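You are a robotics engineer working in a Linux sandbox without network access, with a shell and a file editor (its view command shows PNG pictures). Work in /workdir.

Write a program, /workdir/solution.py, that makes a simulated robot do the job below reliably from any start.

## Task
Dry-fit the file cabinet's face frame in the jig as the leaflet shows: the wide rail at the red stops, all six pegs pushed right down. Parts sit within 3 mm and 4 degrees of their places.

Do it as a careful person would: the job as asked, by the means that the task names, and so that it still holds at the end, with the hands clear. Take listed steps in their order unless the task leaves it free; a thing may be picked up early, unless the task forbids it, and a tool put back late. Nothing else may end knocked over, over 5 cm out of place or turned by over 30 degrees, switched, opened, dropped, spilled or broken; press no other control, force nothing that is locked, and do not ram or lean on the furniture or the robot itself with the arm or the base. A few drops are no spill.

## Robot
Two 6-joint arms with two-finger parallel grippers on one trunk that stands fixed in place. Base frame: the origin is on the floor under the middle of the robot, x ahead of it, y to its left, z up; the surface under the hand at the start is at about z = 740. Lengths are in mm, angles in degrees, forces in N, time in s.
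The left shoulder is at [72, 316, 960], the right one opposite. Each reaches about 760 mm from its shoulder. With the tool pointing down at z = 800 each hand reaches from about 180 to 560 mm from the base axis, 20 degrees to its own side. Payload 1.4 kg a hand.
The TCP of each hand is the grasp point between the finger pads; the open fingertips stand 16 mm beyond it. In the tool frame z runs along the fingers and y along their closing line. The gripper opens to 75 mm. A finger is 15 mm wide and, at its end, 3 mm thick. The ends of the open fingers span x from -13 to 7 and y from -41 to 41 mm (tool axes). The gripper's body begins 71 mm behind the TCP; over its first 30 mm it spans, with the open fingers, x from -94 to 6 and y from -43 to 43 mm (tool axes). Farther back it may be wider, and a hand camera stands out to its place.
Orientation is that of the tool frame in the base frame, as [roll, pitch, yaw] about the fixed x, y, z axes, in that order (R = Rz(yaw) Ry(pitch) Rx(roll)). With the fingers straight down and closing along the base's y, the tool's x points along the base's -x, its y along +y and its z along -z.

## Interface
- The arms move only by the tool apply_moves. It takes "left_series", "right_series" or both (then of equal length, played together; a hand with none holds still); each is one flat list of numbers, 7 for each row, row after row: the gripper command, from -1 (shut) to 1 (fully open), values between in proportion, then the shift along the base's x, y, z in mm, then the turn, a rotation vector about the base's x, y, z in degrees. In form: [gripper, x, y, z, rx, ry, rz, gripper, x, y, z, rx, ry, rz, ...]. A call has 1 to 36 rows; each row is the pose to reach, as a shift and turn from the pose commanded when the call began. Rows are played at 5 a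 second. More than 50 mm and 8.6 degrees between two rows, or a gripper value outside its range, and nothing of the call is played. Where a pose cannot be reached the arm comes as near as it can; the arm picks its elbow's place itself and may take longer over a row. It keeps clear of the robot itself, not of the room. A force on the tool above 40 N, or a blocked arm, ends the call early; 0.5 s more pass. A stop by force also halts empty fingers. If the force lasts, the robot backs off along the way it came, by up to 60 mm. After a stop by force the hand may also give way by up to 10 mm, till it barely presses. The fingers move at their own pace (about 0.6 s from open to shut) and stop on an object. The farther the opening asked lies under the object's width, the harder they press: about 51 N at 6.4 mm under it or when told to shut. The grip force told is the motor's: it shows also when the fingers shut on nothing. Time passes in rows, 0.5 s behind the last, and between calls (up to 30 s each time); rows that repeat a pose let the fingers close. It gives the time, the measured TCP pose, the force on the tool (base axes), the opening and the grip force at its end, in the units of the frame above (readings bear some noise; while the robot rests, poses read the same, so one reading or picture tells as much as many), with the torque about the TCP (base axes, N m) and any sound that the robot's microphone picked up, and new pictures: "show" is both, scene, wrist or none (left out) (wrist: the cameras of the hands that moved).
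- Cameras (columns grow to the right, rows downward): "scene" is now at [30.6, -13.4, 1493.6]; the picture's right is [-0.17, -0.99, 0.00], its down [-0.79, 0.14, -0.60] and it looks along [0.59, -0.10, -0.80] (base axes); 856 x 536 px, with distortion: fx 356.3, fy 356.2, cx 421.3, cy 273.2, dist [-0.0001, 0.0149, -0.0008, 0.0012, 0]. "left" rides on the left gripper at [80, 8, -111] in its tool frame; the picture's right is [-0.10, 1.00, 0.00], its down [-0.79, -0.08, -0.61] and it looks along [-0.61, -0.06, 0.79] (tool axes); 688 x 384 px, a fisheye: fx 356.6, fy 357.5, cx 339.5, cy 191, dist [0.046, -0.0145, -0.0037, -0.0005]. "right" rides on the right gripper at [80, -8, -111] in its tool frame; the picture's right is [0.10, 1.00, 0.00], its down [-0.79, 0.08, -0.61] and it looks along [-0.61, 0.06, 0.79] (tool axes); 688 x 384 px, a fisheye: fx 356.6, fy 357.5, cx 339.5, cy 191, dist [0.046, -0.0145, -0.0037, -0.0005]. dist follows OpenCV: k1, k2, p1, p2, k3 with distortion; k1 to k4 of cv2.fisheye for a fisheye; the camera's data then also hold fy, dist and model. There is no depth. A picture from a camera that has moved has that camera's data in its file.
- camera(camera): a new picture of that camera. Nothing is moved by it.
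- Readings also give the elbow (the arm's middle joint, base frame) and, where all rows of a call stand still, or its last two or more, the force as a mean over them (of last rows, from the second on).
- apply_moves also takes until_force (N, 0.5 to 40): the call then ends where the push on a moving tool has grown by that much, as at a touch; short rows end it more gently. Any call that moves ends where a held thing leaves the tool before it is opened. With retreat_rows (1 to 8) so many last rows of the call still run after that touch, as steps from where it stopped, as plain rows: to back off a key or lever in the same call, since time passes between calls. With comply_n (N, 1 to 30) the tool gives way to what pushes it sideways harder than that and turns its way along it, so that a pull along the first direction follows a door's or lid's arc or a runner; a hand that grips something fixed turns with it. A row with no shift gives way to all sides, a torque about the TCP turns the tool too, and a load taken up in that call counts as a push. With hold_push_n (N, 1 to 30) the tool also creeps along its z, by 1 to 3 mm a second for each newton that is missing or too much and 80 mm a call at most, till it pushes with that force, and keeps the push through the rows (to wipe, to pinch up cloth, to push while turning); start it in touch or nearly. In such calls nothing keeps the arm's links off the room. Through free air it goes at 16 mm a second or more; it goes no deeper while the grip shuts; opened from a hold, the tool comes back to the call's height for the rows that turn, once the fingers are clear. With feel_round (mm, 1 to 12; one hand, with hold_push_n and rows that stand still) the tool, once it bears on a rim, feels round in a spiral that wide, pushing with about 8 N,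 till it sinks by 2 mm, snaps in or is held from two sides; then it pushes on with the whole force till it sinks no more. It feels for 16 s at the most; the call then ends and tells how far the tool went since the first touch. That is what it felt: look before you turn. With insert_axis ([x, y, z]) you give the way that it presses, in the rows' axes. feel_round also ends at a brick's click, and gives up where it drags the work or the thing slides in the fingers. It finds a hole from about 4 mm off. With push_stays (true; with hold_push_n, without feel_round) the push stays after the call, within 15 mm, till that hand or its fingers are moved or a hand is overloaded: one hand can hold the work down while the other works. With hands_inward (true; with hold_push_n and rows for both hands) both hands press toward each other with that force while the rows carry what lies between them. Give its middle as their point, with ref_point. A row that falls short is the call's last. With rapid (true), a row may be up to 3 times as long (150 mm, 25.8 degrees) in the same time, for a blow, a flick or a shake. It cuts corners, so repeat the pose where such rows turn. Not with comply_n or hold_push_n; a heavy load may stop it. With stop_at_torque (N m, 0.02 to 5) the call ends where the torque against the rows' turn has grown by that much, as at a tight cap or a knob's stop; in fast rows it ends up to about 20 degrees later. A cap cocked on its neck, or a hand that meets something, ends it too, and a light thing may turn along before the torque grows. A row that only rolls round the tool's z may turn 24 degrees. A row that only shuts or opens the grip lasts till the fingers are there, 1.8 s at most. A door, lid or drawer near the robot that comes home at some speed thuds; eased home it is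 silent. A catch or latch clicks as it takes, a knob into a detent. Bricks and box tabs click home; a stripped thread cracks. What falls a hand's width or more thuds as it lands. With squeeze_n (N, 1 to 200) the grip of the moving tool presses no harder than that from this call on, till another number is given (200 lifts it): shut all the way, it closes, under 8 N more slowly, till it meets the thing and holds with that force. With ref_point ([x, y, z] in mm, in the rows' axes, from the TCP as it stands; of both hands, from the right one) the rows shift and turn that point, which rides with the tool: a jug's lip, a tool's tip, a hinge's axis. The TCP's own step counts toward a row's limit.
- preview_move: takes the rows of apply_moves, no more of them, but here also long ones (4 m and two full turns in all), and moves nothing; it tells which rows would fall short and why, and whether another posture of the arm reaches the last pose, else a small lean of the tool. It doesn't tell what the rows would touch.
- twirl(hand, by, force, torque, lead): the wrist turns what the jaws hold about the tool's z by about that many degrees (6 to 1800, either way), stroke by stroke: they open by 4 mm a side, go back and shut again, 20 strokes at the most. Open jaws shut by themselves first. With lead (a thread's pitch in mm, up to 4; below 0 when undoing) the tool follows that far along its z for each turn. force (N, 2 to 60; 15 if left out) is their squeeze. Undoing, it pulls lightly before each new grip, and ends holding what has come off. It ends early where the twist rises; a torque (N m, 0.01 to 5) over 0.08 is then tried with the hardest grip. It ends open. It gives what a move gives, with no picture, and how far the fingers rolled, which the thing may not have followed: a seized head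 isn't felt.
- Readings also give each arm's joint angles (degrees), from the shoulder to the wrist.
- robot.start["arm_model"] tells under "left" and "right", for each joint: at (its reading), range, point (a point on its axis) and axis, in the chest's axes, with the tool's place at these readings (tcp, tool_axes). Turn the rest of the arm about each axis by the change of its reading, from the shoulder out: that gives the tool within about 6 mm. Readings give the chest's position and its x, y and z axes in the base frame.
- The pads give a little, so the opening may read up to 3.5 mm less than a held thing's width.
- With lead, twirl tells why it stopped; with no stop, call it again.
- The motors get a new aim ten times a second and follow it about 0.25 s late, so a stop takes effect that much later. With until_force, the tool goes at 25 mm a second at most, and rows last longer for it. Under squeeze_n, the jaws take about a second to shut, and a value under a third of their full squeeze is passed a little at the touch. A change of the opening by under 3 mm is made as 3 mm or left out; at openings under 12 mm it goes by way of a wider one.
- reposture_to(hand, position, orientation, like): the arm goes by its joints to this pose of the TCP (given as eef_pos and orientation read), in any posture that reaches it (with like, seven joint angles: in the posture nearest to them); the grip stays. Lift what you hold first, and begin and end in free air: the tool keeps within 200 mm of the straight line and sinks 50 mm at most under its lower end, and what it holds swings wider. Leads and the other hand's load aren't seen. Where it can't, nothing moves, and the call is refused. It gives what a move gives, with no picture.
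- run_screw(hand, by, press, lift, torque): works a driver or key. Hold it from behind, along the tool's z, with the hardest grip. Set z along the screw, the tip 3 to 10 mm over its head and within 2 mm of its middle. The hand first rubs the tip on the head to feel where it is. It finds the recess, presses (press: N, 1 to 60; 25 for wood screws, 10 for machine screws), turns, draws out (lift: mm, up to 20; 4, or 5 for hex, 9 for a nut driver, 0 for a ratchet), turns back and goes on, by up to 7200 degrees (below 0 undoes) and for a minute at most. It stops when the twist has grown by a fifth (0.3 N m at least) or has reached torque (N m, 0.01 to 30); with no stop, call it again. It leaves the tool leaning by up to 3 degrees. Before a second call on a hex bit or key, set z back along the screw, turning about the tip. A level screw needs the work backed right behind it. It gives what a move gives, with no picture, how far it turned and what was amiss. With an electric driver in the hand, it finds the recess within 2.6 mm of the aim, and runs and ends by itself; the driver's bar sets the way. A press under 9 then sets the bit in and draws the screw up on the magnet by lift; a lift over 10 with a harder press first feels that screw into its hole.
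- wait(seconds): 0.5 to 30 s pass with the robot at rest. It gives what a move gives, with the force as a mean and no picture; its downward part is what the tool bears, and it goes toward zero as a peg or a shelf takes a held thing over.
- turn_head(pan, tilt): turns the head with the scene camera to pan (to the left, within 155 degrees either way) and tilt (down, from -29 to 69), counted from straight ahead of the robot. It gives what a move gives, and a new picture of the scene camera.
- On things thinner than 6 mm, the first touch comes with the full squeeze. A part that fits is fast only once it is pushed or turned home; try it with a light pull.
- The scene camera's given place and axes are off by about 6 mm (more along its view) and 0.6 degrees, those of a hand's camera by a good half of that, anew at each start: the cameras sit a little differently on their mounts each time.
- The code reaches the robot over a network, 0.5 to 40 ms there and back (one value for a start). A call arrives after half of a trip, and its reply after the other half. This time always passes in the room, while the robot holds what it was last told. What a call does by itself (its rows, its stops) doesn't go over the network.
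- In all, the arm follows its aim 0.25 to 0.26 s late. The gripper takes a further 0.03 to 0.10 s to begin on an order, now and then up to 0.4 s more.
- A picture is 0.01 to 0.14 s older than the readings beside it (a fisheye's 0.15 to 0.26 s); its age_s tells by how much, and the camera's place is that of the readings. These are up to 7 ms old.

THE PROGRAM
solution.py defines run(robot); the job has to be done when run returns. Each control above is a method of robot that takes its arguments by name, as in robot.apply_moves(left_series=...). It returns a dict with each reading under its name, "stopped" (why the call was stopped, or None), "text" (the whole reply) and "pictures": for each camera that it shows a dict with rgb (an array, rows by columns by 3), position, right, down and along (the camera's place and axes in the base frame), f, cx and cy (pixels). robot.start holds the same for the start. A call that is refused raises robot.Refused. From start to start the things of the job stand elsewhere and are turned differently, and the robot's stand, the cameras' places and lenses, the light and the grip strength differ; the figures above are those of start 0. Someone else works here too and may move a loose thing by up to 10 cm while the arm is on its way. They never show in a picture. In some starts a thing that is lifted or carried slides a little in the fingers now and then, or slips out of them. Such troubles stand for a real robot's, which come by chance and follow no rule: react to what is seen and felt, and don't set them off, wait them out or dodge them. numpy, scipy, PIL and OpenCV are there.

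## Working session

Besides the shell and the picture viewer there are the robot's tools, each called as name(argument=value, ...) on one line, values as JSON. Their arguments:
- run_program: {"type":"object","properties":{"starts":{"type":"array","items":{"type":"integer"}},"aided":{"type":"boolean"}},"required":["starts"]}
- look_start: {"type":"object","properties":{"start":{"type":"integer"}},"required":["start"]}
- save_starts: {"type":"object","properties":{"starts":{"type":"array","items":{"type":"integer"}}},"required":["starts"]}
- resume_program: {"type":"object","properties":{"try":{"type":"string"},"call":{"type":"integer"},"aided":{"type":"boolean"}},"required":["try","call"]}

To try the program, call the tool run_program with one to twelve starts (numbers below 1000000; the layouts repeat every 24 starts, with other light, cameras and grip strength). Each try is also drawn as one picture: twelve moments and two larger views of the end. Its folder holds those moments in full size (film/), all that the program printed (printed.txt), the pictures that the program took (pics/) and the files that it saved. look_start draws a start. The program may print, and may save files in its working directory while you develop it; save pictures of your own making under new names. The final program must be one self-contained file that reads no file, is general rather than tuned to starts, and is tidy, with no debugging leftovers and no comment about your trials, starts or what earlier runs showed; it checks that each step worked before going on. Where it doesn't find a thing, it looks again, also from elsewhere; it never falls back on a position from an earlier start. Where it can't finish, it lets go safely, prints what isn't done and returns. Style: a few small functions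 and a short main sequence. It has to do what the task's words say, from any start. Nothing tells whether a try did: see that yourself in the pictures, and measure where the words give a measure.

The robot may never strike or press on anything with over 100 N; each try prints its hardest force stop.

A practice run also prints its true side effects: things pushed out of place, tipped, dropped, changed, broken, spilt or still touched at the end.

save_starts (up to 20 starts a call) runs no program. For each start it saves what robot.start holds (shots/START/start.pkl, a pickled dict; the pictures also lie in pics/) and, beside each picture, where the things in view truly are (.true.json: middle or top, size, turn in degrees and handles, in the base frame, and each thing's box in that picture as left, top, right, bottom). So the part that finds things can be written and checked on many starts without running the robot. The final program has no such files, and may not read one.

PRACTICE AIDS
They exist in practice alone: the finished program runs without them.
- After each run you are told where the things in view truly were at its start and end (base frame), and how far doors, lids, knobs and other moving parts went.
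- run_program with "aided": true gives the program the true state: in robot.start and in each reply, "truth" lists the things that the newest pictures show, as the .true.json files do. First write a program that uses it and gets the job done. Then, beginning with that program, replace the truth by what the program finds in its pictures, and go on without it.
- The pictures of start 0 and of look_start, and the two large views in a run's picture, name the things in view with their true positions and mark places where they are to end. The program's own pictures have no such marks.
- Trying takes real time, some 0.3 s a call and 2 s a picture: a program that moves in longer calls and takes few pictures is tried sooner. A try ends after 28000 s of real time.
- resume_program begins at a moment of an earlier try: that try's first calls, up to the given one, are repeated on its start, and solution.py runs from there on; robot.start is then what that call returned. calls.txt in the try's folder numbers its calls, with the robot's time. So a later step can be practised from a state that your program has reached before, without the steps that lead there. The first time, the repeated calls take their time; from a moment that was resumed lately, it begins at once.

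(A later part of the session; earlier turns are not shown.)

```bash
cd /workdir; cat src/c_fit.py src/d_find.py
```

```text
# ---------------------------------------------------------------- fitting shapes to pictures

class View:
    """A picture with its lens and its pose (x to the right, y down, z along the view)."""

    def __init__(self, picture):
        self.rgb, self.fisheye = picture["rgb"], picture["model"] == "fisheye"
        self.tone = np.sqrt(self.rgb.astype(np.float32) + 8)
        self.focal, self.centre = np.array([picture["f"], picture["fy"]]), np.array([picture["cx"], picture["cy"]])
        self.lens = np.array(picture["dist"], float)
        self.pose = np.eye(4)
        self.pose[:3, :3] = Rotation.from_matrix(np.c_[picture["right"], picture["down"], picture["along"]]).as_matrix()
        self.pose[:3, 3] = picture["position"]
        self.clear = np.ones(self.rgb.shape[:2], np.float32)

    def project(self, points):
        """Pixels of points (..., 3); those behind the camera land far outside."""
        x, y, z = np.moveaxis((points - self.pose[:3, 3]) @ self.pose[:3, :3], -1, 0)
        k = self.lens
        if self.fisheye:
            off = np.hypot(x, y) + 1e-9
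            angle = np.minimum(np.arctan2(off, z), 1.3)
            scale = angle * np.polyval([*k[3::-1], 1], angle ** 2) / off
            return np.stack([x * scale, y * scale], -1) * self.focal + self.centre
        x, y = x / np.maximum(z, 1), y / np.maximum(z, 1)
        r2 = np.minimum(x * x + y * y, 9)
        scale = np.polyval([k[4], k[1], k[0], 1], r2) + 2 * (k[2] * y + k[3] * x)
        return np.stack([x * scale + k[3] * r2, y * scale + k[2] * r2], -1) * self.focal + self.centre

    def sees(self, points, bodies):
        """Which of the points (n, 3) show in the picture."""
        shown = sample(self.clear, self.project(points)) > 0.99
        for body in bodies:
            shown[shown] = ~body.hides(self.pose[:3, 3], points[shown])
        return shown

    def fill(self, image, corners, value, margin=1):
        """Fill in an image what a flat shape with these corners covers."""
        border = np.vstack([line(corners[k - 1], corners[k], 3.0) for k in range(len(corners))])[:, :3]
        border = [np.int32(self.project(border).round())]
        cv2.polylines(cv2.fillPoly(image, border, value), border, True, value, margin)

    def paint(self, image, body, value):
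        """Fill in an image what the top of a body covers."""
        (x0, y0, _), (x1, y1, z) = body.low[0], body.high.max(0)
        self.fill(image, apply(body.pose, [(x0, y0, z), (x1, y0, z), (x1, y1, z), (x0, y1, z)]), value)

    def mask_gripper(self, tool, opening):
        """Leave out of the picture what the hand's own fingers and their rack cover."""
        shapes = [[(7, -70, -65), (7, 70, -65), (7, 70, -130), (7, -70, -130)]]
        for corners in finger_outlines(opening):
            root = corners[-1] * [1, 0, 1] + corners[0] * [0, 1, 0]
            shapes += [[*corners[:5], root], [*corners[4:], root]]
        for shape in shapes:
            self.fill(self.clear, apply(tool, shape), 0, 5)

    def mask_arm(self, hand):
        """Leave out of the scene camera's picture what an arm covers."""
        joints = np.array(joint_frames(hand.side, joint_angles(hand.side, hand.read)[0]))[:6, :3, 3]
        arm = np.vstack([line(a, b, 15)[:, :3] for a, b in itertools.pairwise(joints[1:])])
        for points, radius in ((arm, 55), (apply(hand.pose, gripper_points(hand.opening)), 5)):
            for point, pixel in zip(points, self.project(points)):
                reach = radius * self.focal[0] / norm(point - self.pose[:3, 3])
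                cv2.circle(self.clear, np.int32(pixel).tolist(), round(reach), 0, -1)
        skin = gripper_points(hand.opening)
        for part in (skin[:, 0] < 7) & (skin[:, 2] < -60), (skin[:, 0] > 0) & (skin[:, 2] < -100), \
                (skin[:, 2] > -63) & (skin[:, 1] > 0), (skin[:, 2] > -63) & (skin[:, 1] < 0):
            cv2.fillConvexPoly(self.clear, cv2.convexHull(np.int32(self.project(apply(hand.pose, skin[part])))), 0)


def sample(image, pixels, how=cv2.INTER_LINEAR):
    """An image's values at pixels (..., 2); zero outside."""
    count = pixels.size // 2
    rows = np.resize(pixels.astype(np.float32), (count // 256 + 1, 256, 2))
    values = cv2.remap(image, rows, None, how)
    return values.reshape(-1, *image.shape[2:])[:count].reshape(pixels.shape[:-1] + image.shape[2:])


class Slack:
    """Things that may lie off together: by basis @ x (a twist about the pivot), x unit normal."""

    def __init__(self, things, basis, pivot=None):
        self.things, self.basis = things, np.array(basis, float)
        self.pivot = things[0].pose[:3, 3].copy() if pivot is None else pivot
        self.x, self.spread = np.zeros(self.basis.shape[1]), np.eye(self.basis.shape[1])

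    def step(self, dx):
        self.x = self.x + dx
        for thing in self.things:
            thing.pose = twisted(thing.pose, self.basis @ dx, self.pivot)


def own_slack(thing, sigmas, frame=None):
    """Slack of one thing along and about its own axes, or those of a frame."""
    frame = thing.pose if frame is None else frame
    basis = np.kron(np.eye(2), frame[:3, :3]) * sigmas
    return Slack([thing], basis[:, np.nonzero(sigmas)[0]], frame[:3, 3].copy())


def edge_profiles(view, bodies, others, slacks, reach):
    """For each visible edge sample: the contrast across it up to reach pixels to each side, the
    pixels it moves by for each unknown, its weight, and the number of its body."""
    eye = view.pose[:3, 3]
    local = [body.edges(eye) for body in bodies]
    owner = np.repeat(np.arange(len(bodies)), [len(edges) for edges in local])
    points = np.vstack([apply(body.pose, edges[:, :3]) for body, edges in zip(bodies, local)])
    steps = np.vstack([edges[:, 3:6] @ body.pose[:3, :3].T for body, edges in zip(bodies, local)])
    shown = view.sees(points, [*bodies, *others])
    points, steps, owner, weight = points[shown], steps[shown], owner[shown], np.vstack(local)[shown, 6]
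    pixels = view.project(points)
    rates = (view.project(points[:, None] + 0.01 * np.eye(3)) - pixels[:, None]) * 100
    along = np.einsum("nk,nkp->np", steps, rates)
    length = norm(along, axis=1) + 1e-9
    along /= length[:, None]
    across = along[:, ::-1] * [-1, 1]
    track = pixels[:, None] + across[:, None] * np.arange(-reach - 2, reach + 2.1, 0.5)[:, None]
    tone = sum(sample(view.tone, track + k * along[:, None], cv2.INTER_CUBIC) for k in (-1.3, 0, 1.3)) / 3
    contrast = 2 * norm(gaussian_filter1d(tone, 1.3, 1, order=1), axis=2)
    usable = sample(view.clear, track) > 0.99
    contrast = contrast[:, 4:-4] * (usable[:, :-8] & usable[:, 8:])
    rate, columns = np.einsum("np,nkp->nk", across, rates), [np.zeros((len(points), 0))]
    for slack in slacks:
        sign = np.array([body in slack.things for body in bodies])[owner] - float(view in slack.things)
        columns.append(sign[:, None] * np.c_[rate, np.radians(np.cross(points - slack.pivot, rate))] @ slack.basis)
    return contrast, np.hstack(columns), weight * np.minimum(1, length / 5), owner


def all_profiles(views, *details):
    return [np.concatenate(part) for part in zip(*(edge_profiles(view, *details) for view in views))]


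def nearest_edges(contrast, reach):
    """The offset in pixels of the best edge in each profile, and whether there is one."""
    offsets = np.arange(-reach, reach + 0.1, 0.5)
    peak = (contrast[:, 1:-1] >= contrast[:, :-2]) & (contrast[:, 1:-1] > contrast[:, 2:])
    best = (np.sqrt(contrast) * np.exp(-(offsets / reach) ** 2))[:, 1:-1] * peak
    k = best.argmax(1) + 1
    a, b, c = (contrast[np.arange(len(k)), k + d] for d in (-1, 0, 1))
    return offsets[k] + 0.25 * (a - c) / np.minimum(a - 2 * b + c, -1e-6), (b > 0.18) & peak.any(1)


def take_step(slacks, dx):
    for slack, part in zip(slacks, np.split(dx, np.cumsum([len(s.x) for s in slacks])[:-1])):
        slack.step(part)


def search(views, bodies, others, slacks, scale):
    """Coarse alignment: a cross-entropy search for the step that puts most samples on edges."""
    rng, reach = np.random.default_rng(0), 70
    contrast, rates, weight, _ = all_profiles(views, bodies, others, slacks, reach)
    x = np.concatenate([slack.x for slack in slacks])
    mean, spread = np.zeros(len(x)), np.eye(len(x)) * scale ** 2
    strength, rows = np.tanh(np.maximum(contrast - 0.1, 0) / 0.4), np.arange(len(weight))
    for _ in range(12):
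        blur = np.clip(0.4 * np.sqrt(np.einsum("nk,kl,nl->n", rates, spread, rates).sum() / (len(rows) + 1)), 0.8, 5)
        ridge = gaussian_filter1d(strength, 2 * blur, 1) - gaussian_filter1d(strength, 6 * blur, 1)
        tries = rng.multivariate_normal(mean, spread, 1000)
        index = np.clip(2 * (tries @ rates.T + reach) + 0.5, 0, 4 * reach).astype(int)
        score = ridge[rows, index] @ weight * blur - 0.25 * ((tries + x) ** 2).sum(1)
        best = tries[np.argsort(-score)[:40]]
        mean, spread = best.mean(0), 1.2 * np.atleast_2d(np.cov(best.T)) + 0.05 * spread
    take_step(slacks, mean)


def fit(views, bodies, slacks, coarse=1, others=()):
    """Move what has slack till the bodies' edges agree with the pictures; the others only hide them."""
    for k in range(coarse):
        search(views, bodies, others, slacks, 1 / (1 + k))
    for reach in (5, 4, 3, 3):
        contrast, rates, weight, _ = all_profiles(views, bodies, others, slacks, reach)
        offset, found = nearest_edges(contrast, reach)
        x = np.concatenate([slack.x for slack in slacks])
        dx = np.zeros(len(x))
        for _ in range(6):
            trust = weight * found / (1 + ((offset - rates @ dx) * 5 / reach) ** 2) ** 2
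            spread = inv((rates.T * trust) @ rates + np.eye(len(x)))
            dx = spread @ (rates.T @ (trust * offset) - x)
        take_step(slacks, dx)
    ends = np.cumsum([len(slack.x) for slack in slacks])
    for slack, end in zip(slacks, ends):
        slack.spread = spread[end - len(slack.x):end, end - len(slack.x):end]
    return agreement(views, bodies, others)


def agreement(views, bodies, others=()):
    """For each body: the share of its visible edges that the pictures show, and how much is visible."""
    contrast, _, weight, owner = all_profiles(views, bodies, others, [], 3)
    offset, found = nearest_edges(contrast, 3)
    seen = np.bincount(owner, weight, len(bodies))
    hits = np.bincount(owner, weight * found * (np.abs(offset) < 1), len(bodies))
    return {body: (hit / max(total, 1), total) for body, hit, total in zip(bodies, hits, seen)}


# ---------------------------------------------------------------- finding things

CELL = 3.0
GRID = np.moveaxis(np.mgrid[60:930:CELL, -810:810:CELL], 0, -1)


def colours(view):
    """Warmth (red over blue), redness (red and blue over green) and brightness of each pixel."""
    red, green, blue = np.moveaxis(np.log(cv2.GaussianBlur(view.rgb.astype(np.float32), (0, 0), 0.7) + 10), 2, 0)
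    return np.dstack([red - blue, red + blue - 2 * green, red])


def board_colour(view, jig, bodies):
    """The colour of the jig's board in this picture; all other colours are counted from it."""
    spots = apply(jig.pose, [(x, y, 0) for x in range(-140, 141, 20) for y in range(-260, 261, 20)])
    return np.median(sample(colours(view), view.project(spots[view.sees(spots, bodies)])), 0)


def from_above(view, image, z):
    """An image laid out on the grid at this height."""
    return sample(np.float32(image), view.project(np.dstack([GRID, np.full(GRID.shape[:2], z)])))


def find_jig(view, plate):
    """The jig, by its two red stops. Also sets the view's pose right."""
    red = np.uint8(from_above(view, colours(view)[..., 1] > 0.4, TABLE + BOARD + STOP) > 0.5)
    _, _, sizes, centres = cv2.connectedComponentsWithStats(red)
    spots = GRID[0, 0] + CELL * centres[1:, ::-1][sizes[1:, 4] > 25]
    told = view.pose
    for a, b in itertools.permutations(spots, 2):
        if abs(norm(a - b) - 2 * STILE_X) < 40:
            jig, view.pose = make_jig(), told
            jig.pose = pose(*(a + b) / 2, TABLE + BOARD, np.degrees(np.arctan2(*(a - b)[::-1]))) @ pose(y=-256.5)
            fit([view], [jig], [own_slack(jig, [10, 10, 0, 0, 0, 1.5])], 2, [plate])
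            slack = own_slack(view, [5, 5, 8, 0.5, 0.5, 0.5], jig.pose)
            if fit([view], [jig], [slack], 2, [plate])[jig][0] > 0.7:
                fit([view], [plate], [Slack([view, jig], np.diag([8, 0, 0, 0, 0, 0.5])[:, [0, 5]])], 2)
                return jig
    view.pose = told
    return None


def find_leaflet(view, jig):
    """The leaflet as an obstacle, by the lower corners of its white face; else all the room behind the jig."""
    warmth, _, light = np.moveaxis(colours(view) - view.tint, 2, 0)
    white = np.uint8(from_above(view, (light > 0.1) & (np.abs(warmth + 0.43) < 0.13), TABLE) > 0.5)
    _, labels, sizes, _ = cv2.connectedComponentsWithStats(white)
    at, half = jig.pose @ pose(235, z=-BOARD), 300
    for label in 1 + np.nonzero(sizes[1:, 4] > 500)[0]:
        cells = GRID[labels == label]
        a, b = (cells[np.argmax(cells @ way)] for way in ([-1, 0.3], [-1, -0.3]))
        if abs(norm(a - b) - 420) < 25 and abs(a[1] + b[1] - 2 * jig.pose[1, 3]) < 400:
            at, half = pose(*(a + b) / 2, TABLE, np.degrees(np.arctan2(*(a - b)[::-1])) - 90), norm(a - b) / 2 + 3
    return Body("leaflet", [(0, 200, -half, half, 0, 300)], [], at @ pose(pitch=27))


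def best_oblongs(plan, length, width, count):
    """Poses of the oblongs of this size that stand out best in a plan of values from -1 to 1."""
    rows, columns = np.nonzero(cv2.blur(plan, (7, 7)) > 0.7)
    if not len(rows):
        return []
    inside = [(u * length / 2, v * width / 3, 0) for u in np.linspace(-0.97, 0.97, 21) for v in (-1, 1)]
    around = [(u * length / 2, v * (width / 2 + 6), 0) for u in np.linspace(-1, 1, 7) for v in (-1, 1)]
    around += [(u * (length / 2 + 6), 0, 0) for u in (-1, 1)]
    weights = np.r_[np.full(len(inside), 1 / len(inside)), np.full(len(around), -0.3 / len(around))]
    rng, found = np.random.default_rng(0), []

    def scores(guesses):
        cells = (apply(pose(*guesses.T[:2], 0, guesses[:, 2]), inside + around)[..., :2] - GRID[0, 0]) / CELL
        return sample(plan, cells[..., ::-1]) @ weights

    picks = rng.integers(len(rows), size=20000)
    guesses = np.c_[GRID[rows[picks], columns[picks]], rng.uniform(-90, 90, len(picks))]
    rated = scores(guesses)
    while len(found) < count and rated.max() > 0:
        best = guesses[rated.argmax()]
        for scale in (1, 0.5, 0.25, 0.12):
            near = pose(*best[:2], 0, best[2]) @ pose(*(rng.normal(size=(3, 400)) * scale * [[40], [5], [0]]))
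            near = np.vstack([best, np.c_[near[:, :2, 3], best[2] + rng.normal(size=400) * scale * 2]])
            best = near[scores(near).argmax()]
        found.append(pose(*best[:2], TABLE, best[2]))
        local = apply(inv(found[-1]), guesses * [1, 1, 0])
        rated[(np.abs(local[:, 0]) < length / 2) & (np.abs(local[:, 1]) < width / 2 + 5)] = 0
    return found


def find_bar(view, bar, known):
    """Set the pose of a bar, or of the holder, that lies somewhere apart from the known things."""
    warmth, redness, light = np.moveaxis(colours(view) - view.tint, 2, 0)
    if bar.name == "holder":
        wood = (np.abs(warmth) < 0.25) & (light < 0.05)
    else:
        wood = (warmth > -0.45) & (warmth + redness < -0.1) & (light > 0.05)
    values = np.where(wood, 1, -1).astype(np.int16)
    for body in known:
        if body.name != "jig" or bar.name == "holder":
            view.paint(values, body, 0)
    plan = from_above(view, values, TABLE + THICK + 3)
    best, starts = (0.68, None), best_oblongs(plan, 2 * bar.high[0, 0], bar.width, 5)
    for start, turn in itertools.product(starts, (0, 180) if bar.name == "stile" else (0,)):
        bar.pose = start @ pose(yaw=turn)
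        share = fit([view], [bar], [own_slack(bar, [12, 5, 0, 0, 0, 1])], 2, known)[bar][0]
        best = max(best, (share, bar.pose), key=lambda pair: pair[0])
    bar.pose = best[1]
    return best[0]


def floor_under(spots, bodies):
    """The height of what lies at each of these places (n, 2)."""
    floor = np.full(len(spots), TABLE)
    for body in bodies:
        local = apply(inv(body.pose), np.c_[spots, np.full(len(spots), body.pose[2, 3])])
        for low, high in zip(body.low, body.high):
            inside = ((local[:, :2] > low[:2]) & (local[:, :2] < high[:2])).all(1)
            floor[inside] = np.maximum(floor[inside], body.pose[2, 3] + high[2])
    return floor


def peg_marks(view):
    """1 where a picture has the pegs' colour, -1 where it has not, 0 where it cannot tell."""
    warmth, redness, _ = np.moveaxis(colours(view) - view.tint, 2, 0)
    walnut = (warmth > -0.3) & (cv2.blur(redness, (3, 3)) > 0.085) & (cv2.dilate(redness, np.ones((5, 5))) < 0.4)
    return np.where(walnut, 1, -1).astype(np.float32) * view.clear


def find_pegs(views, known, sockets, where):
    """Pegs that stand in the sockets (poses), or stand or lie at the grid's cells that are marked."""
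    marks, spots, found = [peg_marks(view) for view in views], GRID[where], []
    seeds = [sample(mark, view.project(np.c_[spots, np.full(len(spots), TABLE + z)])) > 0.5
             for view, mark in zip(views, marks) for z in (6, 20, 38)]
    spots = spots[np.any(seeds, 0)]
    floor = floor_under(spots, known)
    lying = pose(*spots.T[..., None], floor[:, None] + PEG_RADIUS, np.arange(0, 180, 15), 90).reshape(-1, 4, 4)
    standing = pose(*spots.T, floor + PEG_LENGTH / 2)[floor < TABLE + BOARD + 1]
    guesses = np.concatenate([sockets, standing, lying])
    liking = np.repeat([0.2, 0.1, 0], [len(sockets), len(standing), len(lying)])
    axes = apply(guesses, [(0, 0, z) for z in np.linspace(-17, 17, 6)])
    likely = sum(sample(mark, view.project(axes[:, 2:5])) for view, mark in zip(views, marks)).sum(1) > 0
    guesses, liking, axes = guesses[likely], liking[likely], axes[likely]
    pixels = [view.project(axes) for view in views]
    shown = [view.sees(axes.reshape(-1, 3), known).reshape(axes.shape[:2]) for view in views]
    while len(guesses):
        score = sum(sample(*pair) * seen for *pair, seen in zip(marks, pixels, shown)).sum(1) / (sum(shown).sum(1) + 3)
        best = np.argmax(score + liking)
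        if score[best] + liking[best] < 0.35:
            break
        peg = Peg(guesses[best])
        upright = peg.pose[2, 2] > 0.5
        slack = own_slack(peg, [2.5, 2.5, 0.5, 0, 0, 0 if upright else 8], pose(*peg.pose[:3, 3]))
        share, amount = fit(views, [peg], [slack], 1, known + found)[peg]
        if share > 0.6 and amount > 4:
            found.append(peg)
            for view, mark in zip(views, marks):
                for across in ([7, 0, 0], [0, 7, 0], [5, 5, 0], [5, -5, 0]):
                    view.fill(mark, apply(peg.pose, [[1], [-1], [-1], [1]] * np.array(across) + [[0, 0, 21]] * np.array([[1], [1], [-1], [-1]])), 0)
        liking[norm(guesses[:, :2, 3] - guesses[best, :2, 3], axis=1) < (10 if found[-1:] == [peg] else 5)] = -9
    return found
```

```bash
cd /workdir; cat src/e_hand.py src/f_bench.py src/h_frame.py
```

```text
# ---------------------------------------------------------------- one arm

# How far the readings may be off: joints, the arm's stand, the tool's seat, and a rest that fades as the arm moves.
DOUBT = np.repeat([2.0, 2.0, 12.0, 1.0, 2.0, 0.6, 1.5, 0.25], 3)
STIFFNESS = np.repeat([80.0, 10.0], 3) / 3.283  # N m per radian, as N mm per square degree
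FREE, CARRYING, CAREFUL = (32, 5), (18, 3.5), (5, 1.5)


class Hand:
    """An arm. Poses are true ones, as the cameras see them; `read` and `aim` are in the motors' terms."""

    def __init__(self, robot, name):
        self.robot, self.name, self.side = robot, name, SIDE[name]
        self.error, self.doubt = np.zeros(len(DOUBT)), np.diag(DOUBT ** 2)
        self.mount = self.sight = self.tint = self.held = self.read = None
        self.note(robot.start)
        self.aim, self.gap = self.read, self.opening

    def effect(self, read):
        """The twist that each of the errors gives to the tool, at one reading or a stack of them."""
        out = np.zeros(read.shape[:-2] + (6, len(DOUBT)))
        out[..., :6] = jacobian(self.side, joint_angles(self.side, read)[0])
        out[..., 6:12] = out[..., 18:] = np.eye(6)
        out[..., :3, 9:12] = np.radians(np.cross(read[..., None, :3, 3] - [60, 300 * self.side, 960], np.eye(3)))
        out[..., :3, 12:15] = out[..., 3:, 15:18] = read[..., :3, :3]
        return out

    def as_read(self, tool):
        """What the motors read when the tool is truly here."""
        return twisted(tool, -self.effect(twisted(tool, -self.effect(tool) @ self.error)) @ self.error)

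    def bent(self, read, force):
        """The aim that makes the tool, standing at this reading, exert a force."""
        q = joint_angles(self.side, read)[0]
        return joint_frames(self.side, q + force @ jacobian(self.side, q)[..., :3, :] / STIFFNESS)[-1]

    def note(self, reply):
        """Take in the readings of a reply."""
        read = pose(*reply[self.name + "_eef_pos"], *reply[self.name + "_orientation"][::-1])
        if self.read is not None:
            keep = np.ones(len(DOUBT))
            keep[-6:] = np.exp(-0.01 - norm(twist(self.read, read) * [1, 1, 1, 4, 4, 4]) / 300)
            self.error, self.doubt = self.error * keep, self.doubt * np.outer(keep, keep) + np.diag((1 - keep ** 2) * DOUBT ** 2)
        self.read, self.opening = read, reply[self.name + "_gripper_width"]
        self.force = np.array(reply[self.name + "_ft_force"])
        self.pose = twisted(read, self.effect(read) @ self.error)
        if self.held:
            self.held.pose = self.pose @ self.hold

    def slack(self, view):
        """How far the hand, with its camera and its load, may be from where it is thought to be."""
        effect = self.effect(self.read)
        things = [self, view] + [self.held] * bool(self.held)
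        return Slack(things, np.linalg.cholesky(effect @ self.doubt @ effect.T))

    def learn(self, slack):
        """A Kalman step on the errors, after a fit has moved the hand."""
        effect = self.effect(self.read)
        before, after = slack.basis @ slack.basis.T, slack.basis @ slack.spread @ slack.basis.T
        gain = self.doubt @ effect.T @ inv(before)
        self.error = self.error + gain @ (twist(self.read, self.pose) - effect @ self.error)
        self.doubt = self.doubt - gain @ (before - after) @ gain.T

    def picture(self):
        self.note(self.robot.wait(seconds=0.5))
        view = View(self.robot.camera(camera=self.name)["pictures"][self.name])
        if self.mount is None:
            fingers = make_fingers(self.opening, self.read)
            if fit([view], [fingers], [own_slack(fingers, [3, 3, 3, 0.3, 0.3, 0.3])], 2)[fingers][0] < 0.8:
                raise Trouble(f"the {self.name} fingers do not stand out in their picture")
            self.mount, self.sight = inv(fingers.pose) @ view.pose, view
        view.pose, view.tint = self.pose @ self.mount, self.tint
        view.mask_gripper(self.pose, self.opening)
        return view

    def play(self, aims, **options):
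        """Send one row for each aim; raises Trouble if the robot stops on its own."""
        for first in range(0, len(aims), 34):
            part = np.array(aims[first:first + 34])
            rows = np.c_[np.full(len(part), np.clip(self.gap / 37.5 - 1, -1, 1)), twist(self.aim, part)]
            reply = self.robot.apply_moves(**{self.name + "_series": rows.ravel().tolist()}, **options)
            self.note(reply)
            stop = reply["stopped"] or ("out of reach" in reply["text"] and "a pose is out of reach")
            self.aim = self.read if stop else part[-1]
            log(self.name[0], len(rows), "lag", twist(part[-1], self.read), "F", self.force, self.opening, stop or "")
            if stop:
                raise Trouble(f"the {self.name} arm stopped: {stop}")

    def move(self, goals, pace=FREE):
        """Go through these poses along straight lines."""
        aims = self.bent(self.as_read(np.array(goals)), UP * (self.held.weight if self.held else 0))
        self.play(in_steps([self.aim, *aims], *pace))

    def shift(self, change, pace=CAREFUL):
        """Move the aim by a twist."""
        self.play(in_steps([self.aim, twisted(self.aim, change)], *pace))

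    def miss(self, goal):
        return twist(self.pose, goal)

    def creep(self, goal, step, way=-UP, count=14):
        """Advance along a way to the goal in short steps, each making up for what friction left of the last."""
        for _ in range(count):
            miss = self.miss(goal)
            ahead = miss[:3] @ way
            if ahead < 1 and norm(miss[:3] - ahead * way) < 1.5:
                break
            self.shift(miss + np.r_[way * (np.clip(ahead, 0, step) - ahead), 0, 0, 0])

    def land(self, goal):
        """Go on down toward the goal, and past it, till something bears a few newtons."""
        free = self.read[2, 3] - self.aim[2, 3]
        while self.read[2, 3] - self.aim[2, 3] < free + 9 and self.miss(goal)[2] < 6:
            miss = self.miss(goal)
            self.shift(np.r_[miss[:2], -4, miss[3:]])
            log("   land", self.miss(goal))

    def rub(self, base, push, pull=(0, 0, 0), swing=0.0):
        """From a reading, push down and pull sideways, while a further sideways force swings round once."""
        angles = np.radians(np.arange(0, 360, 30 if swing else 360))
        forces = swing * np.c_[np.cos(angles), np.sin(angles), 0 * angles] + pull - push * UP
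        base = raised(base, self.read[2, 3] - base[2, 3])
        self.play(in_steps([self.aim, *self.bent(base, forces)], 12, 3))

    def grip(self, gap):
        self.gap = gap
        self.play([self.aim] * 2)


# ---------------------------------------------------------------- what is on the table

class Bench:
    """The robot's two hands, and the things before it as last seen."""

    def __init__(self, robot):
        self.robot, self.hands = robot, [Hand(robot, name) for name in SIDE]
        self.plate, self.holder, self.bars, self.pegs = make_plate(), make_holder(), make_bars(), []
        self.jig = self.leaflet = self.head = self.tint = None

    def things(self, *but):
        known = [self.plate, self.jig, self.holder, *self.bars, *self.pegs]
        return [thing for thing in known if thing and thing.pose is not None and thing not in but]

    def obstacles(self, *but):
        return self.things(*but) + ROOM + [self.leaflet] * bool(self.leaflet)

    def picture(self):
        """A picture of the scene camera, without what the arms cover."""
        view = View(self.robot.camera(camera="scene")["pictures"]["scene"])
        if self.jig is None:
            self.jig = find_jig(view, self.plate)
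            if self.jig is None:
                raise Trouble("the jig is not in sight")
            view.tint = board_colour(view, self.jig, [self.plate])
            self.head, self.tint, self.leaflet = view.pose, view.tint, find_leaflet(view, self.jig)
        view.pose, view.tint = self.head, self.tint
        for hand in self.hands:
            view.mask_arm(hand)
        return view

    def find_bars(self, view):
        """Check each bar and the holder, and search for those that are not where they were."""
        pieces = self.bars + [self.holder]
        for piece in pieces:
            if piece.pose is not None and agreement([view], [piece], self.things(piece))[piece][0] < 0.6:
                piece.pose = None
        for piece in pieces:
            if piece.pose is None:
                find_bar(view, piece, self.things())

    def look(self, hand, target=None, sigmas=None, also=()):
        """Set right, by a hand's camera and any other views, where that hand and the things in sight are."""
        view = hand.picture()
        slack, things = hand.slack(view), self.things(self.plate)
        width = np.sqrt(np.trace((slack.basis @ slack.basis.T)[3:, 3:]))
        anchors = [thing for thing in things if thing not in (hand.held, target)]
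        fit([view], anchors, [slack], 3 if width > 2 else 1, self.things(*anchors))
        views, slacks = [view, *also], [slack]
        if target:
            slacks.append(own_slack(target, sigmas, hand.pose if target is hand.held else None))
            fit(views, [target], slacks[1:], 2, self.things(target))
        slacks += [own_slack(thing, [0.7, 0.7, 0, 0, 0, 0.15], pose(*thing.pose[:3, 3])) for thing in anchors if thing is not self.jig]
        view.shares = fit(views, things, slacks, 0, [self.plate])
        hand.learn(slack)
        if hand.held:
            hand.hold = inv(hand.pose) @ hand.held.pose
        if hand.tint is None:
            hand.tint = view.tint = board_colour(view, self.jig, self.things(self.jig))
        log("look", hand.name, twist(hand.read, hand.pose), " ".join(f"{t.name[:6]}{'*' * (t is target)} {s[0]:.2f}/{s[1]:.0f}" for t, s in view.shares.items() if s[1] > 3))
        show(views, things)
        return view


# ---------------------------------------------------------------- where the parts belong

def stile_goals(jig, sign):
    """A stile's place, then poses that lean on the inner stops for where the arm cannot hold it level."""
    roll = np.array([0, 10, 15, 20, 25, 30])
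    leaning = jig.pose @ pose(sign * 153, 0, STOP, -90, 0, sign * roll) @ pose(y=sign * 19)
    return np.concatenate([[jig.pose @ pose(sign * STILE_X, 0, 0, -90)], leaning]), np.r_[0, 0.4 + roll / 60]
```

```bash
cd /workdir; cat src/g_plan.py
```

```text
# ---------------------------------------------------------------- planning

LIMITS = np.array([(-148, -88, 2, -88, 2, -118), (173, 118, 175, 88, 178, 118)])
MARGINS = {"table": 1.0, "jig": 1.0, "plate": 7.0, "leaflet": 10.0, "peg": 6.0}
ROOM = [Body("table", [(0, 1000, -1000, 1000, 500, TABLE)], [], pose()),
        Body("trunk", [(-200, 115, -360, 360, 860, 1500)], [], pose())]
HOVER, BEARABLE = 40.0, 6.0


def ramp(room, least, ample):
    """A cost: 0 where there is ample room, 1 at the least that will do, steeply more below."""
    return np.maximum((ample - room) / (ample - least), 0) ** 3


def strain(hand, reads):
    """What it costs to be near a joint's limit or at full stretch."""
    q, stretch = joint_angles(hand.side, reads)
    return ramp(np.minimum(q - LIMITS[0], LIMITS[1] - q), 4, 22).sum(-1) + ramp(-stretch, -504, -440)


def crowding(points, bodies, span=5.0):
    """What it costs for clouds of points (..., n, 3) to be near these bodies."""
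    x, y, z = np.moveaxis(points, -1, 0).copy()
    cost = 0
    for body in bodies:
        least, skin = MARGINS.get(body.name, 3.0), apply(body.pose, body.skin())
        low, high = skin.min(0) - least - span, skin.max(0) + least + span
        near = (z < high[2]) & (x > low[0]) & (x < high[0]) & (y > low[1]) & (y < high[1])
        room = np.full(near.shape, np.inf)
        room[near] = body.distance(points[near])
        cost = cost + ramp(room.min(-1), least, least + span)
    return cost


def hindrance(bench, hand, tools, gap, but=None, push=0.0):
    """What it costs to come down to each of these tool poses, and to push down there."""
    cost = np.full(tools.shape[:-2], np.inf)
    fair = (tools[..., 2, 2] < -0.4) & (strain(hand, tools) < 12)
    if fair.any():
        skin, reads = gripper_points(gap), hand.as_read(tools[fair])
        reads = np.stack([raised(reads, HOVER), reads, hand.bent(reads, -push * UP)])
        cost[fair] = (strain(hand, reads).max(0) + crowding(apply(reads, skin), [bench.plate]).max(0)
                      + crowding(apply(tools[fair], skin), bench.obstacles(but)))
    return cost


def grasps(thing):
    """Tool poses in a thing's axes, as [turn that leaves it alike, grasp], and what each grasp costs."""
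    if thing.name == "peg":
        tilts = np.array([-45, -40, -30, -20, -10, 0, 10, 20, 30, 40, 45, 50, 55])
        shallow = tilts < -35
        tools = tool_pose(0, 0, 12 - 2 * shallow, 0, tilts) @ pose(1 - 4 * shallow, 0, -8 - 6 * shallow)
        turns = pose(yaw=np.arange(0, 360, 10), pitch=[[0], [180]]).reshape(-1, 1, 4, 4)
        return turns @ tools, 0.2 * (tilts / 45) ** 2 + 0.3 * shallow
    offset, heading, tilt = (a.ravel() for a in np.meshgrid(np.arange(-60, 61, 20), (0, 180), np.arange(-30, 46, 15)))
    height = 4.5 + 16 * np.cos(np.radians(tilt)) + 6 * np.abs(np.sin(np.radians(tilt)))
    turns = pose(yaw=[[0]] if thing.name == "stile" else [[0], [180]])
    return turns @ tool_pose(offset, 0, height, heading, tilt), 0.4 * (offset / 60) ** 2 + 0.15 * ((tilt - 10) / 35) ** 2


def options(bench, thing, places):
    """For [hand, place, grasp]: the least cost of holding a thing there, and the tool's pose for it."""
    tools, costs = grasps(thing)
    tools = places[:, None, None] @ tools
    costs = np.array([hindrance(bench, hand, tools, thing.width + 16, thing, 6) for hand in bench.hands]) + costs / 2
    return costs.min(2), np.take_along_axis(tools[None], costs.argmin(2)[:, :, None, :, None, None], 2)[:, :, 0]


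def resting_places(bench, thing):
    """Free places on the jig's board, where a thing can be put down to be taken anew."""
    x, y, yaw = np.random.default_rng(0).uniform([-130, -150, -180], [130, 150, 180], (3000, 3)).T
    places = bench.jig.pose @ pose(x, y, -thing.low[0, 2], yaw * (thing.name != "peg"))
    free = crowding(apply(raised(places, 5.5), thing.skin()), bench.obstacles(thing), 0.1) == 0
    for height in (0, HOVER + 15):
        free &= crowding(apply(raised(places, height), thing.skin()), bench.obstacles(thing, bench.jig), 10) == 0
    return places[free][:25 if thing.name == "peg" else 120]


def plan(bench, thing, goals, dislike):
    """The best way to bring a thing to one of the goals, or to a resting place on the way there.

    Gives the hand, the tool's pose for taking the thing, and the thing's pose at the end."""
    costs, tools = options(bench, thing, np.concatenate([thing.pose[None], goals]))
    there = costs[:, 1:] + dislike[:, None]
    if (costs[:, :1] + there).min() > 0.6:
        midway, more = options(bench, thing, resting_places(bench, thing))
        onward = (midway + there.min(1, keepdims=True)).min((0, 2))
        there = np.concatenate([there, midway + onward[:, None] + 0.6], 1)
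        tools = np.concatenate([tools, more], 1)
    total = costs[:, :1] + there
    side, place, grasp = np.unravel_index(total.argmin(), total.shape)
    take, put = tools[side, 0, grasp], tools[side, 1 + place, grasp]
    log("plan", thing.name, thing.pose[:3, 3], total.min(), side, "place", place, len(goals), costs[side, 0, grasp], there[side, place, grasp])
    if total.min() > BEARABLE:
        raise Trouble(f"no hand can move the {thing.name} from where it is")
    return bench.hands[side], take, put @ inv(take) @ thing.pose


def route(bench, hand, goal):
    """Poses that lead the hand and its load to the goal, low and clear of everything."""
    start, rng, bodies = hand.pose, np.random.default_rng(0), bench.obstacles(hand.held)
    skin = gripper_points(max(hand.gap, hand.opening))[::2]
    load = apply(hand.hold, hand.held.skin()) if hand.held else skin[:1]
    swing = np.degrees(np.arctan2(goal[1, 1], goal[0, 1]) - np.arctan2(start[1, 1], start[0, 1]))
    rest, along = twist(start, pose(yaw=-swing) @ goal) * [0, 0, 0, 1, 1, 1], np.linspace(0, 1, 41)
    blend = np.maximum(1 - np.abs(5 * along[:, None] - np.arange(6)), 0)

    def paths(knots):
        return twisted(twisted(start, np.outer(along, rest)), blend @ knots)

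    def costs(knots):
        tools = paths(knots)
        reads = twisted(tools, twist(start, hand.read))
        cost = crowding(apply(tools, np.vstack([skin, load])), bodies, 25) + strain(hand, reads)
        length = norm(np.diff(knots, axis=1) * [1, 1, 5, 0, 0, 2], axis=2).sum(1)
        return (cost + cost ** 3)[:, 1:-1].mean(1) + (length - norm((knots[:, -1] * [1, 1, 5, 0, 0, 2]), axis=1)) / 4000

    def climb(tries):
        for spread in np.geomspace(100, 8, 20):
            rated = costs(tries)
            best = tries[rated.argmin()]
            if rated.min() < 0.03:
                break
            change = rng.normal(size=(30, 6, 6)) * spread * [1, 1, 0.5, 0, 0, 0.25] * (rng.random((30, 6, 1)) < 0.5)
            change[:10, 2:] = change[:10, 1:2]
            change[0] = change[:, 0] = change[:, -1] = 0
            tries = best + change
        return rated.min(), best

    ends = [[*twist(start, goal)[:3], 0, 0, (swing + 180) % 360 - 180 + extra] for extra in (0, -360, 360)]
    found = []
    while len(found) < 6 and all(cost > 0.3 for cost, _ in found):
        found.append(climb(np.linspace(0, ends, 6).swapaxes(0, 1)))
    log("route", [round(float(c), 2) for c, _ in found])
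    return paths(min(found, key=lambda pair: pair[0])[1])[2::2]


def easiest(bench, tools, gap, dislike, push=0.0):
    """The hand, and the number of one of these tool poses, that cost least and are soonest reached."""
    costs = np.array([hindrance(bench, hand, tools, gap, push=push) + dislike(hand)
                      + norm(twist(hand.pose, tools) * [1, 1, 1, 2, 2, 2], axis=1) / 2000 for hand in bench.hands])
    side, k = np.unravel_index(costs.argmin(), costs.shape)
    log("easiest", side, costs.min())
    return bench.hands[side], k


def lookout(bench, points, distance):
    """The hand, and its pose, whose camera best sees these points from this far."""
    heading, tilt = (a.ravel() for a in np.meshgrid(np.arange(-180, 180, 15), (-30, -15, 0, 15, 30)))
    tools = tool_pose(*points.mean(0), heading, tilt) @ pose(0.61 * distance - 80, 0, 111 - 0.79 * distance)

    def unseen(hand):
        eyes = tools @ hand.mount
        framed = sample(hand.sight.clear, hand.sight.project(apply(hand.sight.pose @ inv(eyes), points))) > 0.99
        return 3 * np.mean(~framed | [bench.plate.hides(eye[:3, 3], points) for eye in eyes], 1) + ((tilt + 10) / 80) ** 2

    hand, k = easiest(bench, raised(tools, -20), 75, unseen)
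    return hand, tools[k]
```

```bash
cd /workdir; cat src/i_skills.py src/j_main.py
```

```text
# ---------------------------------------------------------------- skills

def park(bench, hand):
    """Take a hand out of the way, and out of the scene camera's view."""
    goal = tool_pose(130, 540 * hand.side, 1000, 70 * hand.side)
    if norm(hand.miss(goal)) > 40:
        hand.move(route(bench, hand, goal))


def travel(bench, hand, goal):
    park(bench, next(other for other in bench.hands if other is not hand))
    hand.move(route(bench, hand, goal), CARRYING if hand.held else FREE)


def inspect(bench, points, distance):
    """A view of these points from near by."""
    hand, tool = lookout(bench, points, distance)
    hand.gap = 75
    travel(bench, hand, tool)
    return bench.look(hand)


def pick(bench, hand, thing, tool):
    """Take a thing with the tool at this pose, and lift it."""
    grasp, hand.gap = inv(thing.pose) @ tool, thing.width + 16
    travel(bench, hand, raised(tool, HOVER))
    bench.look(hand, thing, [2, 2, 0.5, 0, 0, 0.4])
    tool = thing.pose @ grasp
    hand.creep(tool, 13)
    hand.grip(0)
    log("gripped", hand.miss(tool), hand.opening)
    if not -4 < hand.opening - thing.width < 1.5:
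        raise Trouble(f"the fingers did not close on the {thing.name}")
    off = twist(np.eye(4), inv(tool) @ hand.pose) * [1, 0, 1, 0, 1, 0]
    hand.held, hand.hold = thing, inv(grasp @ twisted(np.eye(4), off))
    height = min((HOVER, 15), key=lambda z: crowding(apply(raised(thing.pose, z + 15), thing.skin()), [bench.plate]))
    hand.move([raised(tool, height)], CAREFUL)


def set_down(bench, hand, goal):
    """Carry the held thing to its goal, see how it sits in the fingers, and lower it."""
    thing = hand.held
    travel(bench, hand, raised(goal @ inv(hand.hold), HOVER + 10))
    hand.move([raised(goal @ inv(hand.hold), HOVER)], CAREFUL)
    snap(bench, "over")
    bench.look(hand, thing, [3, 0.7, 2, 0.7, 3, 0.5], [] if thing.name == "peg" else [bench.picture()])
    tool = goal @ inv(hand.hold)
    hand.land(tool)
    tcmp(bench, thing)
    base = hand.read
    for swing in np.arange(1, 5.1, 0.5):
        if height_over(thing, goal) < 3:
            break
        hand.rub(base, 4, swing=swing)
        log("wiggle", swing, hand.miss(tool), height_over(thing, goal))


def height_over(thing, goal):
    """How far the highest point of a thing is above where it would be at the goal."""
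    return (apply(thing.pose, thing.skin()) - apply(goal, thing.skin()))[:, 2].max()


def let_go(hand):
    """Ease off, open the fingers and lift them clear."""
    hand.play(in_steps([hand.aim, hand.read], *CAREFUL))
    width, hand.held = hand.opening, None
    hand.grip(width + 18)
    hand.move([raised(hand.pose, HOVER + 10)], CAREFUL)


def bring(bench, thing, goals, dislike):
    """Take a thing to the easiest of the goals, by way of a resting place if need be."""
    for _ in range(3):
        hand, tool, end = plan(bench, thing, goals, dislike)
        pick(bench, hand, thing, tool)
        set_down(bench, hand, end)
        let_go(hand)
        if norm(goals[:, :3, 3] - end[:3, 3], axis=1).min() < 1:
            return hand, end
        thing.pose = end
    raise Trouble(f"no way was found to bring the {thing.name}")


def touch(bench, spot, push):
    """Bring shut fingertips down on a spot, and give the hand that does it."""
    heading, tilt = (a.ravel() for a in np.meshgrid(np.arange(-180, 180, 15), np.arange(-30, 56, 5)))
    tools = tool_pose(*spot, heading, tilt) @ pose(-6 * np.sign(tilt), 0, -16)
    hand, k = easiest(bench, raised(tools, 10), 0, lambda hand: (tilt / 80) ** 2, push)
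    tool, hand.gap = tools[k], 0
    travel(bench, hand, raised(tool, HOVER))
    bench.look(hand)
    hand.creep(raised(tool, 8), 13)
    hand.land(tool)
    return hand


def nudge(bench, stile, goal):
    """With shut fingertips, push a stile off the stop that it lies on."""
    lie = inv(goal) @ stile.pose
    aside = apply(lie, [(150, 0, 0), (-150, 0, 0)])[:, 1] + 0.6 * stile.width * lie[2, 1]
    if np.abs(aside).max() > 2.5:
        outward = np.array([0, np.sign(aside.sum()), 0])
        spot = outward * 19 + [-100 * np.diff(np.abs(aside))[0] / np.abs(aside).sum(), 0, 0]
    else:
        outward = np.array([np.sign(lie[2, 0]), 0, 0])
        spot = outward * 245
    way, end = -goal[:3, :3] @ outward, apply(goal, [spot])[0]
    gap = (end - apply(stile.pose, [spot])[0]) @ way + 8
    heading, tilt, height = (a.ravel() for a in np.meshgrid(np.arange(-180, 180, 15), np.arange(-30, 56, 10), (5, 8, 12)))
    tools = tool_pose(*end[:2], end[2] + height, heading, tilt) @ pose(-6 * np.sign(tilt), 0, -16)
    skin = apply(tools, gripper_points(0)) - end
    front, bearing = (np.where((skin[..., 2] > low) & (skin[..., 2] < high), skin @ way, -99).max(1) for low, high in ((0, 28), (10, 17)))
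    tools = twisted(tools, np.outer(2 - bearing, [*way, 0, 0, 0]))
    starts = twisted(tools, np.outer(bearing - front - gap - 2, [*way, 0, 0, 0]))
    hand, k = easiest(bench, starts, 0, lambda hand: (front - bearing) / 6 + strain(hand, hand.bent(hand.as_read(tools), 3 * way)))
    log("nudge", aside, way, gap, heading[k], tilt[k], height[k], front[k] - bearing[k])
    hand.gap = 0
    travel(bench, hand, raised(starts[k], HOVER))
    bench.look(hand)
    hand.creep(starts[k], 13)
    hand.creep(tools[k], 4, way, round(gap / 4) + 6)
    log("nudged", hand.miss(tools[k]))
    hand.move([starts[k], raised(starts[k], HOVER)], CAREFUL)


def examine(bench, bar, goal):
    """See from near by how a bar lies about its place."""
    bar.pose = goal
    hand, tool = lookout(bench, apply(goal, bar.skin()), 320)
    hand.gap = 75
    travel(bench, hand, tool)
    bar.pose = None
    views, best = [bench.look(hand), bench.picture()], (0, None)
    for roll in (0, -12, 12):
        bar.pose = goal @ pose(y=-roll / 2, z=abs(roll) / 3, roll=-roll)
        share = fit(views, [bar], [own_slack(bar, [2, 4, 4, 3, 1, 0.6])], 2, bench.things(bar))[bar][0]
        log("hyp", roll, share, twist(goal, bar.pose))
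        best = max(best, (share, bar.pose), key=lambda pair: pair[0])
    bar.pose = best[1]
    show(views, bench.things())


# ---------------------------------------------------------------- the job

def survey(bench):
    """Find all the parts."""
    for hand in bench.hands:
        park(bench, hand)
    bench.robot.turn_head(pan=0, tilt=60)
    views = [bench.picture()]
    bench.find_bars(views[0])
    show(views, bench.things())
    for hand in bench.hands[::-1]:
        travel(bench, hand, tool_pose(340, 250 * hand.side, 930, -10 * hand.side))
        views.append(bench.look(hand))
    for x in (70, -130):
        views.append(inspect(bench, apply(bench.holder.pose @ pose(x), [(u, v, 0) for u in (-80, 0, 80) for v in (-60, 20, 100)]), 300))
    where = GRID[..., 0] < bench.jig.pose[0, 3] + 235
    bench.pegs = find_pegs(views, bench.things(), bench.holder.pose @ pose(HOLDER_X, 0, 26), where)
    log("pegs", [p.pose[:3, 3].round() for p in bench.pegs])


def seat_bar(bench, bar, goal, goals, dislike):
    for _ in range(3):
        _, end = bring(bench, bar, goals, dislike)
        goal = goal if bar.name == "stile" else end
        for _ in range(3):
            snap(bench, "down")
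            examine(bench, bar, goal)
            tcmp(bench, bar)
            if height_over(bar, goal) < 3.5:
                return
            if bar.name != "stile":
                break
            nudge(bench, bar, goal)


def seat_peg(bench, holes):
    loose = [peg for peg in bench.pegs if peg.pose[2, 3] < 769 or peg.pose[1, 3] > bench.jig.pose[1, 3] + 300]
    peg = min(loose, key=lambda peg: peg.pose[1, 3])
    goals = np.array([rail.pose @ pose(x, 0, PEG_LENGTH / 2) for rail, x in holes])
    hand, end = bring(bench, peg, goals, np.zeros(len(goals)))
    holes.pop(norm(goals[:, :3, 3] - end[:3, 3], axis=1).argmin())
    snap(bench, "peg down")
    bench.look(hand, peg, [1, 1, 6, 1, 1, 0])
    tcmp(bench, peg)


def run(robot):
    robot = Spy(robot)
    bench = Bench(robot)
    survey(bench)
    for stile, sign in zip(sorted(bench.bars[:2], key=lambda bar: -bar.pose[1, 3]), (-1, 1)):
        goals, dislike = stile_goals(bench.jig, sign)
        seat_bar(bench, stile, goals[0], goals, dislike)
    for rail, y in zip(bench.bars[2:], RAIL_Y):
        goal = bench.jig.pose @ pose(y=y)
        seat_bar(bench, rail, goal, goal[None], np.zeros(1))
    holes = [(rail, x) for rail in bench.bars[2:] for x in (STILE_X, -STILE_X)]
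    while holes:
        seat_peg(bench, holes)
    for hand in bench.hands:
        park(bench, hand)
```

```bash
cd /workdir; cat solution.py; cat /tmp/lg; cat /tmp/m.py; cat /tmp/p2.py; cat /tmp/l.py; ls dev dev/snaps
```

```text
import sys; sys.path.insert(0,'/workdir/dev')
from lib import *
def run(robot):
    robot=Spy(robot);bench=load('014_start1_126',robot)
    bar=min(bench.bars[:2],key=lambda b:-b.pose[0,3]);goal=stile_goals(bench.jig,1)[0][0]
    for _ in range(3):
        examine(bench,bar,goal);tcmp(bench,bar)
        if height_over(bar,goal)<3.5: break
        nudge(bench,bar,goal)
    for rail, y in zip(bench.bars[2:], RAIL_Y):
        goal = bench.jig.pose @ pose(y=y)
        seat_bar(bench, rail, goal, goal[None], np.zeros(1))
    holes = [(rail, x) for rail in bench.bars[2:] for x in (STILE_X, -STILE_X)]
    while holes:
        seat_peg(bench, holes)
    for hand in bench.hands:
        park(bench, hand)
#!/bin/bash
# compact log: hide motion lines
grep -v -E "^(l|r) [0-9]+ lag|^route|^ pic" "$@" | cut -c1-150
import sys,cv2,numpy as np
# montage: m.py cols width files...
cols=int(sys.argv[1]);w=int(sys.argv[2]);ims=[cv2.imread(f) for f in sys.argv[3:]]
h=int(w*384/688);ims=[cv2.resize(i,(w,h),interpolation=cv2.INTER_AREA) for i in ims]
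while len(ims)%cols: ims.append(ims[0]*0)
cv2.imwrite('/workdir/v/a.png',np.vstack([np.hstack(ims[i:i+cols]) for i in range(0,len(ims),cols)]))
import sys; sys.path.insert(0,'/workdir/dev')
from lib import *
import json,lib
class R:
    def __init__(s,st): s.start=pickle.load(open(f'/workdir/shots/{st}/start.pkl','rb'))
def mk(st):
    B=Bench(R(st));B.jig,B.holder=tworld(st);T=tbodies(json.load(open(f'/workdir/shots/{st}/pics/000_scene.true.json'))['things'])
    B.bars=[b for b in T if b.name!='peg'];B.pegs=[b for b in T if b.name=='peg']
    B.leaflet=Body("leaflet", [(0, 200, -213, 213, 0, 300)], [np.zeros((0, 7))], B.jig.pose@pose(255,0,-BOARD,0,27))
    return B
def desc(T): return f"({T[0,3]:.0f},{T[1,3]:.0f},{T[2,3]:.0f} h{(np.degrees(np.arctan2(T[1,1],T[0,1]))+90)%360-180:.0f} t{np.degrees(np.arctan2(T[2,0],-T[2,2]))*-1:.0f} r{np.degrees(np.arcsin(T[2,1])):.0f})"
lib.log=lambda *a:None
def do(B,th,goals,dis,rt):
    for k in range(3):
        t=time.time();c,h,take,end=plan(B,th,goals,dis);t=time.time()-t
        hold=inv(take)@th.pose;put=end@inv(hold);w=''
        if rt:
            h.gap=h.opening=th.width;h.held=th;h.hold=hold
            up=min((HOVER,15),key=lambda z:crowding(apply(raised(th.pose,z+15),th.skin()),[B.plate]))
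            h.pose=h.read=raised(take,up);t1=time.time();P=route(B,h,raised(put,HOVER));t1=time.time()-t1;P=in_steps([h.pose,*P],10,3)
            pts=apply(P,np.vstack([gripper_points(th.width),apply(hold,th.skin())]));o=B.obstacles(th);d=[b.distance(pts).min() for b in o]
            w=f" route {up} {t1:.1f}s clear {min(d):.0f} {o[np.argmin(d)].name} strain {strain(h,P).max():.1f} zmax {P[:,2,3].max():.0f}";h.held=None
        print(f"  {th.name} {c:.2f} {h.name} {desc(take)} -> {desc(put)} {t:.1f}s"+w);th.pose=end
        e=norm(goals[:,:3,3]-end[:3,3],axis=1)
        if e.min()<.1: return e.argmin()
    print('FAILED')
if __name__=='__main__':
  for st in map(int,sys.argv[2:]):
    B=mk(st);J=B.jig;print(st,J.pose[:2,3]);free=[1,-1];rt=int(sys.argv[1])
    for th in B.bars[:2]:
        G=[stile_goals(J,s) for s in free];k=do(B,th,np.concatenate([g[0] for g in G]),np.concatenate([g[1] for g in G]),rt)
        th.pose=G[k//7][0][0];free.pop(k//7)
    for th,y in zip(B.bars[2:],RAIL_Y): do(B,th,J.pose@pose(0,[y]),np.zeros(1),rt)
    holes=[J.pose@pose(x,y,THICK+20) for x in (181,-181) for y in RAIL_Y];left=list(B.pegs)
    while holes:
        th=min(left,key=lambda p:p.pose[1,3]);left.remove(th);k=do(B,th,np.array(holes),np.zeros(len(holes)),rt);th.pose=raised(holes.pop(k),-19)
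import sys; sys.path.insert(0,'/workdir/dev')
from lib import *
import json
for st in range(24):
    J,H=tworld(st);T=json.load(open(f'/workdir/shots/{st}/pics/000_scene.true.json'))['things']
    print(st,J.pose[:2,3],' '.join(f"{t['name'][:1]}{t['name'][-2:]}({t['centre'][0]:.0f},{t['centre'][1]:.0f},{t['yaw']:.0f})" for t in T if 'maple' in t['name']),'| pegs',' '.join(f"({t['centre'][0]:.0f},{t['centre'][1]:.0f}{'L' if t['tilt'] else ''})" for t in T if 'peg' in t['name'] and t['centre'][2]!=766), sum('peg' in t['name'] for t in T))
dev:
__pycache__
ba.pkl
ba.py
ba2.py
cam.py
cams0.pkl
exp.py
geo.py
kin.py
lib.py
mont.py
sheet.py
snaps
wfits.pkl

dev/snaps:
013_start1_121.pkl
013_start1_142.pkl
013_start1_52.pkl
014_start1_105.pkl
014_start1_126.pkl
014_start1_150.pkl
014_start1_173.pkl
014_start1_34.pkl
014_start1_53.pkl
014_start1_71.pkl
015_start1_161.pkl
015_start1_190.pkl
015_start1_206.pkl
015_start1_234.pkl
015_start1_251.pkl
015_start1_271.pkl
015_start1_288.pkl
015_start1_309.pkl
015_start1_325.pkl
015_start1_345.pkl
015_start1_363.pkl
015_start1_382.pkl
015_start1_397.pkl
015_start1_417.pkl
015_start1_433.pkl
015_start1_455.pkl
```

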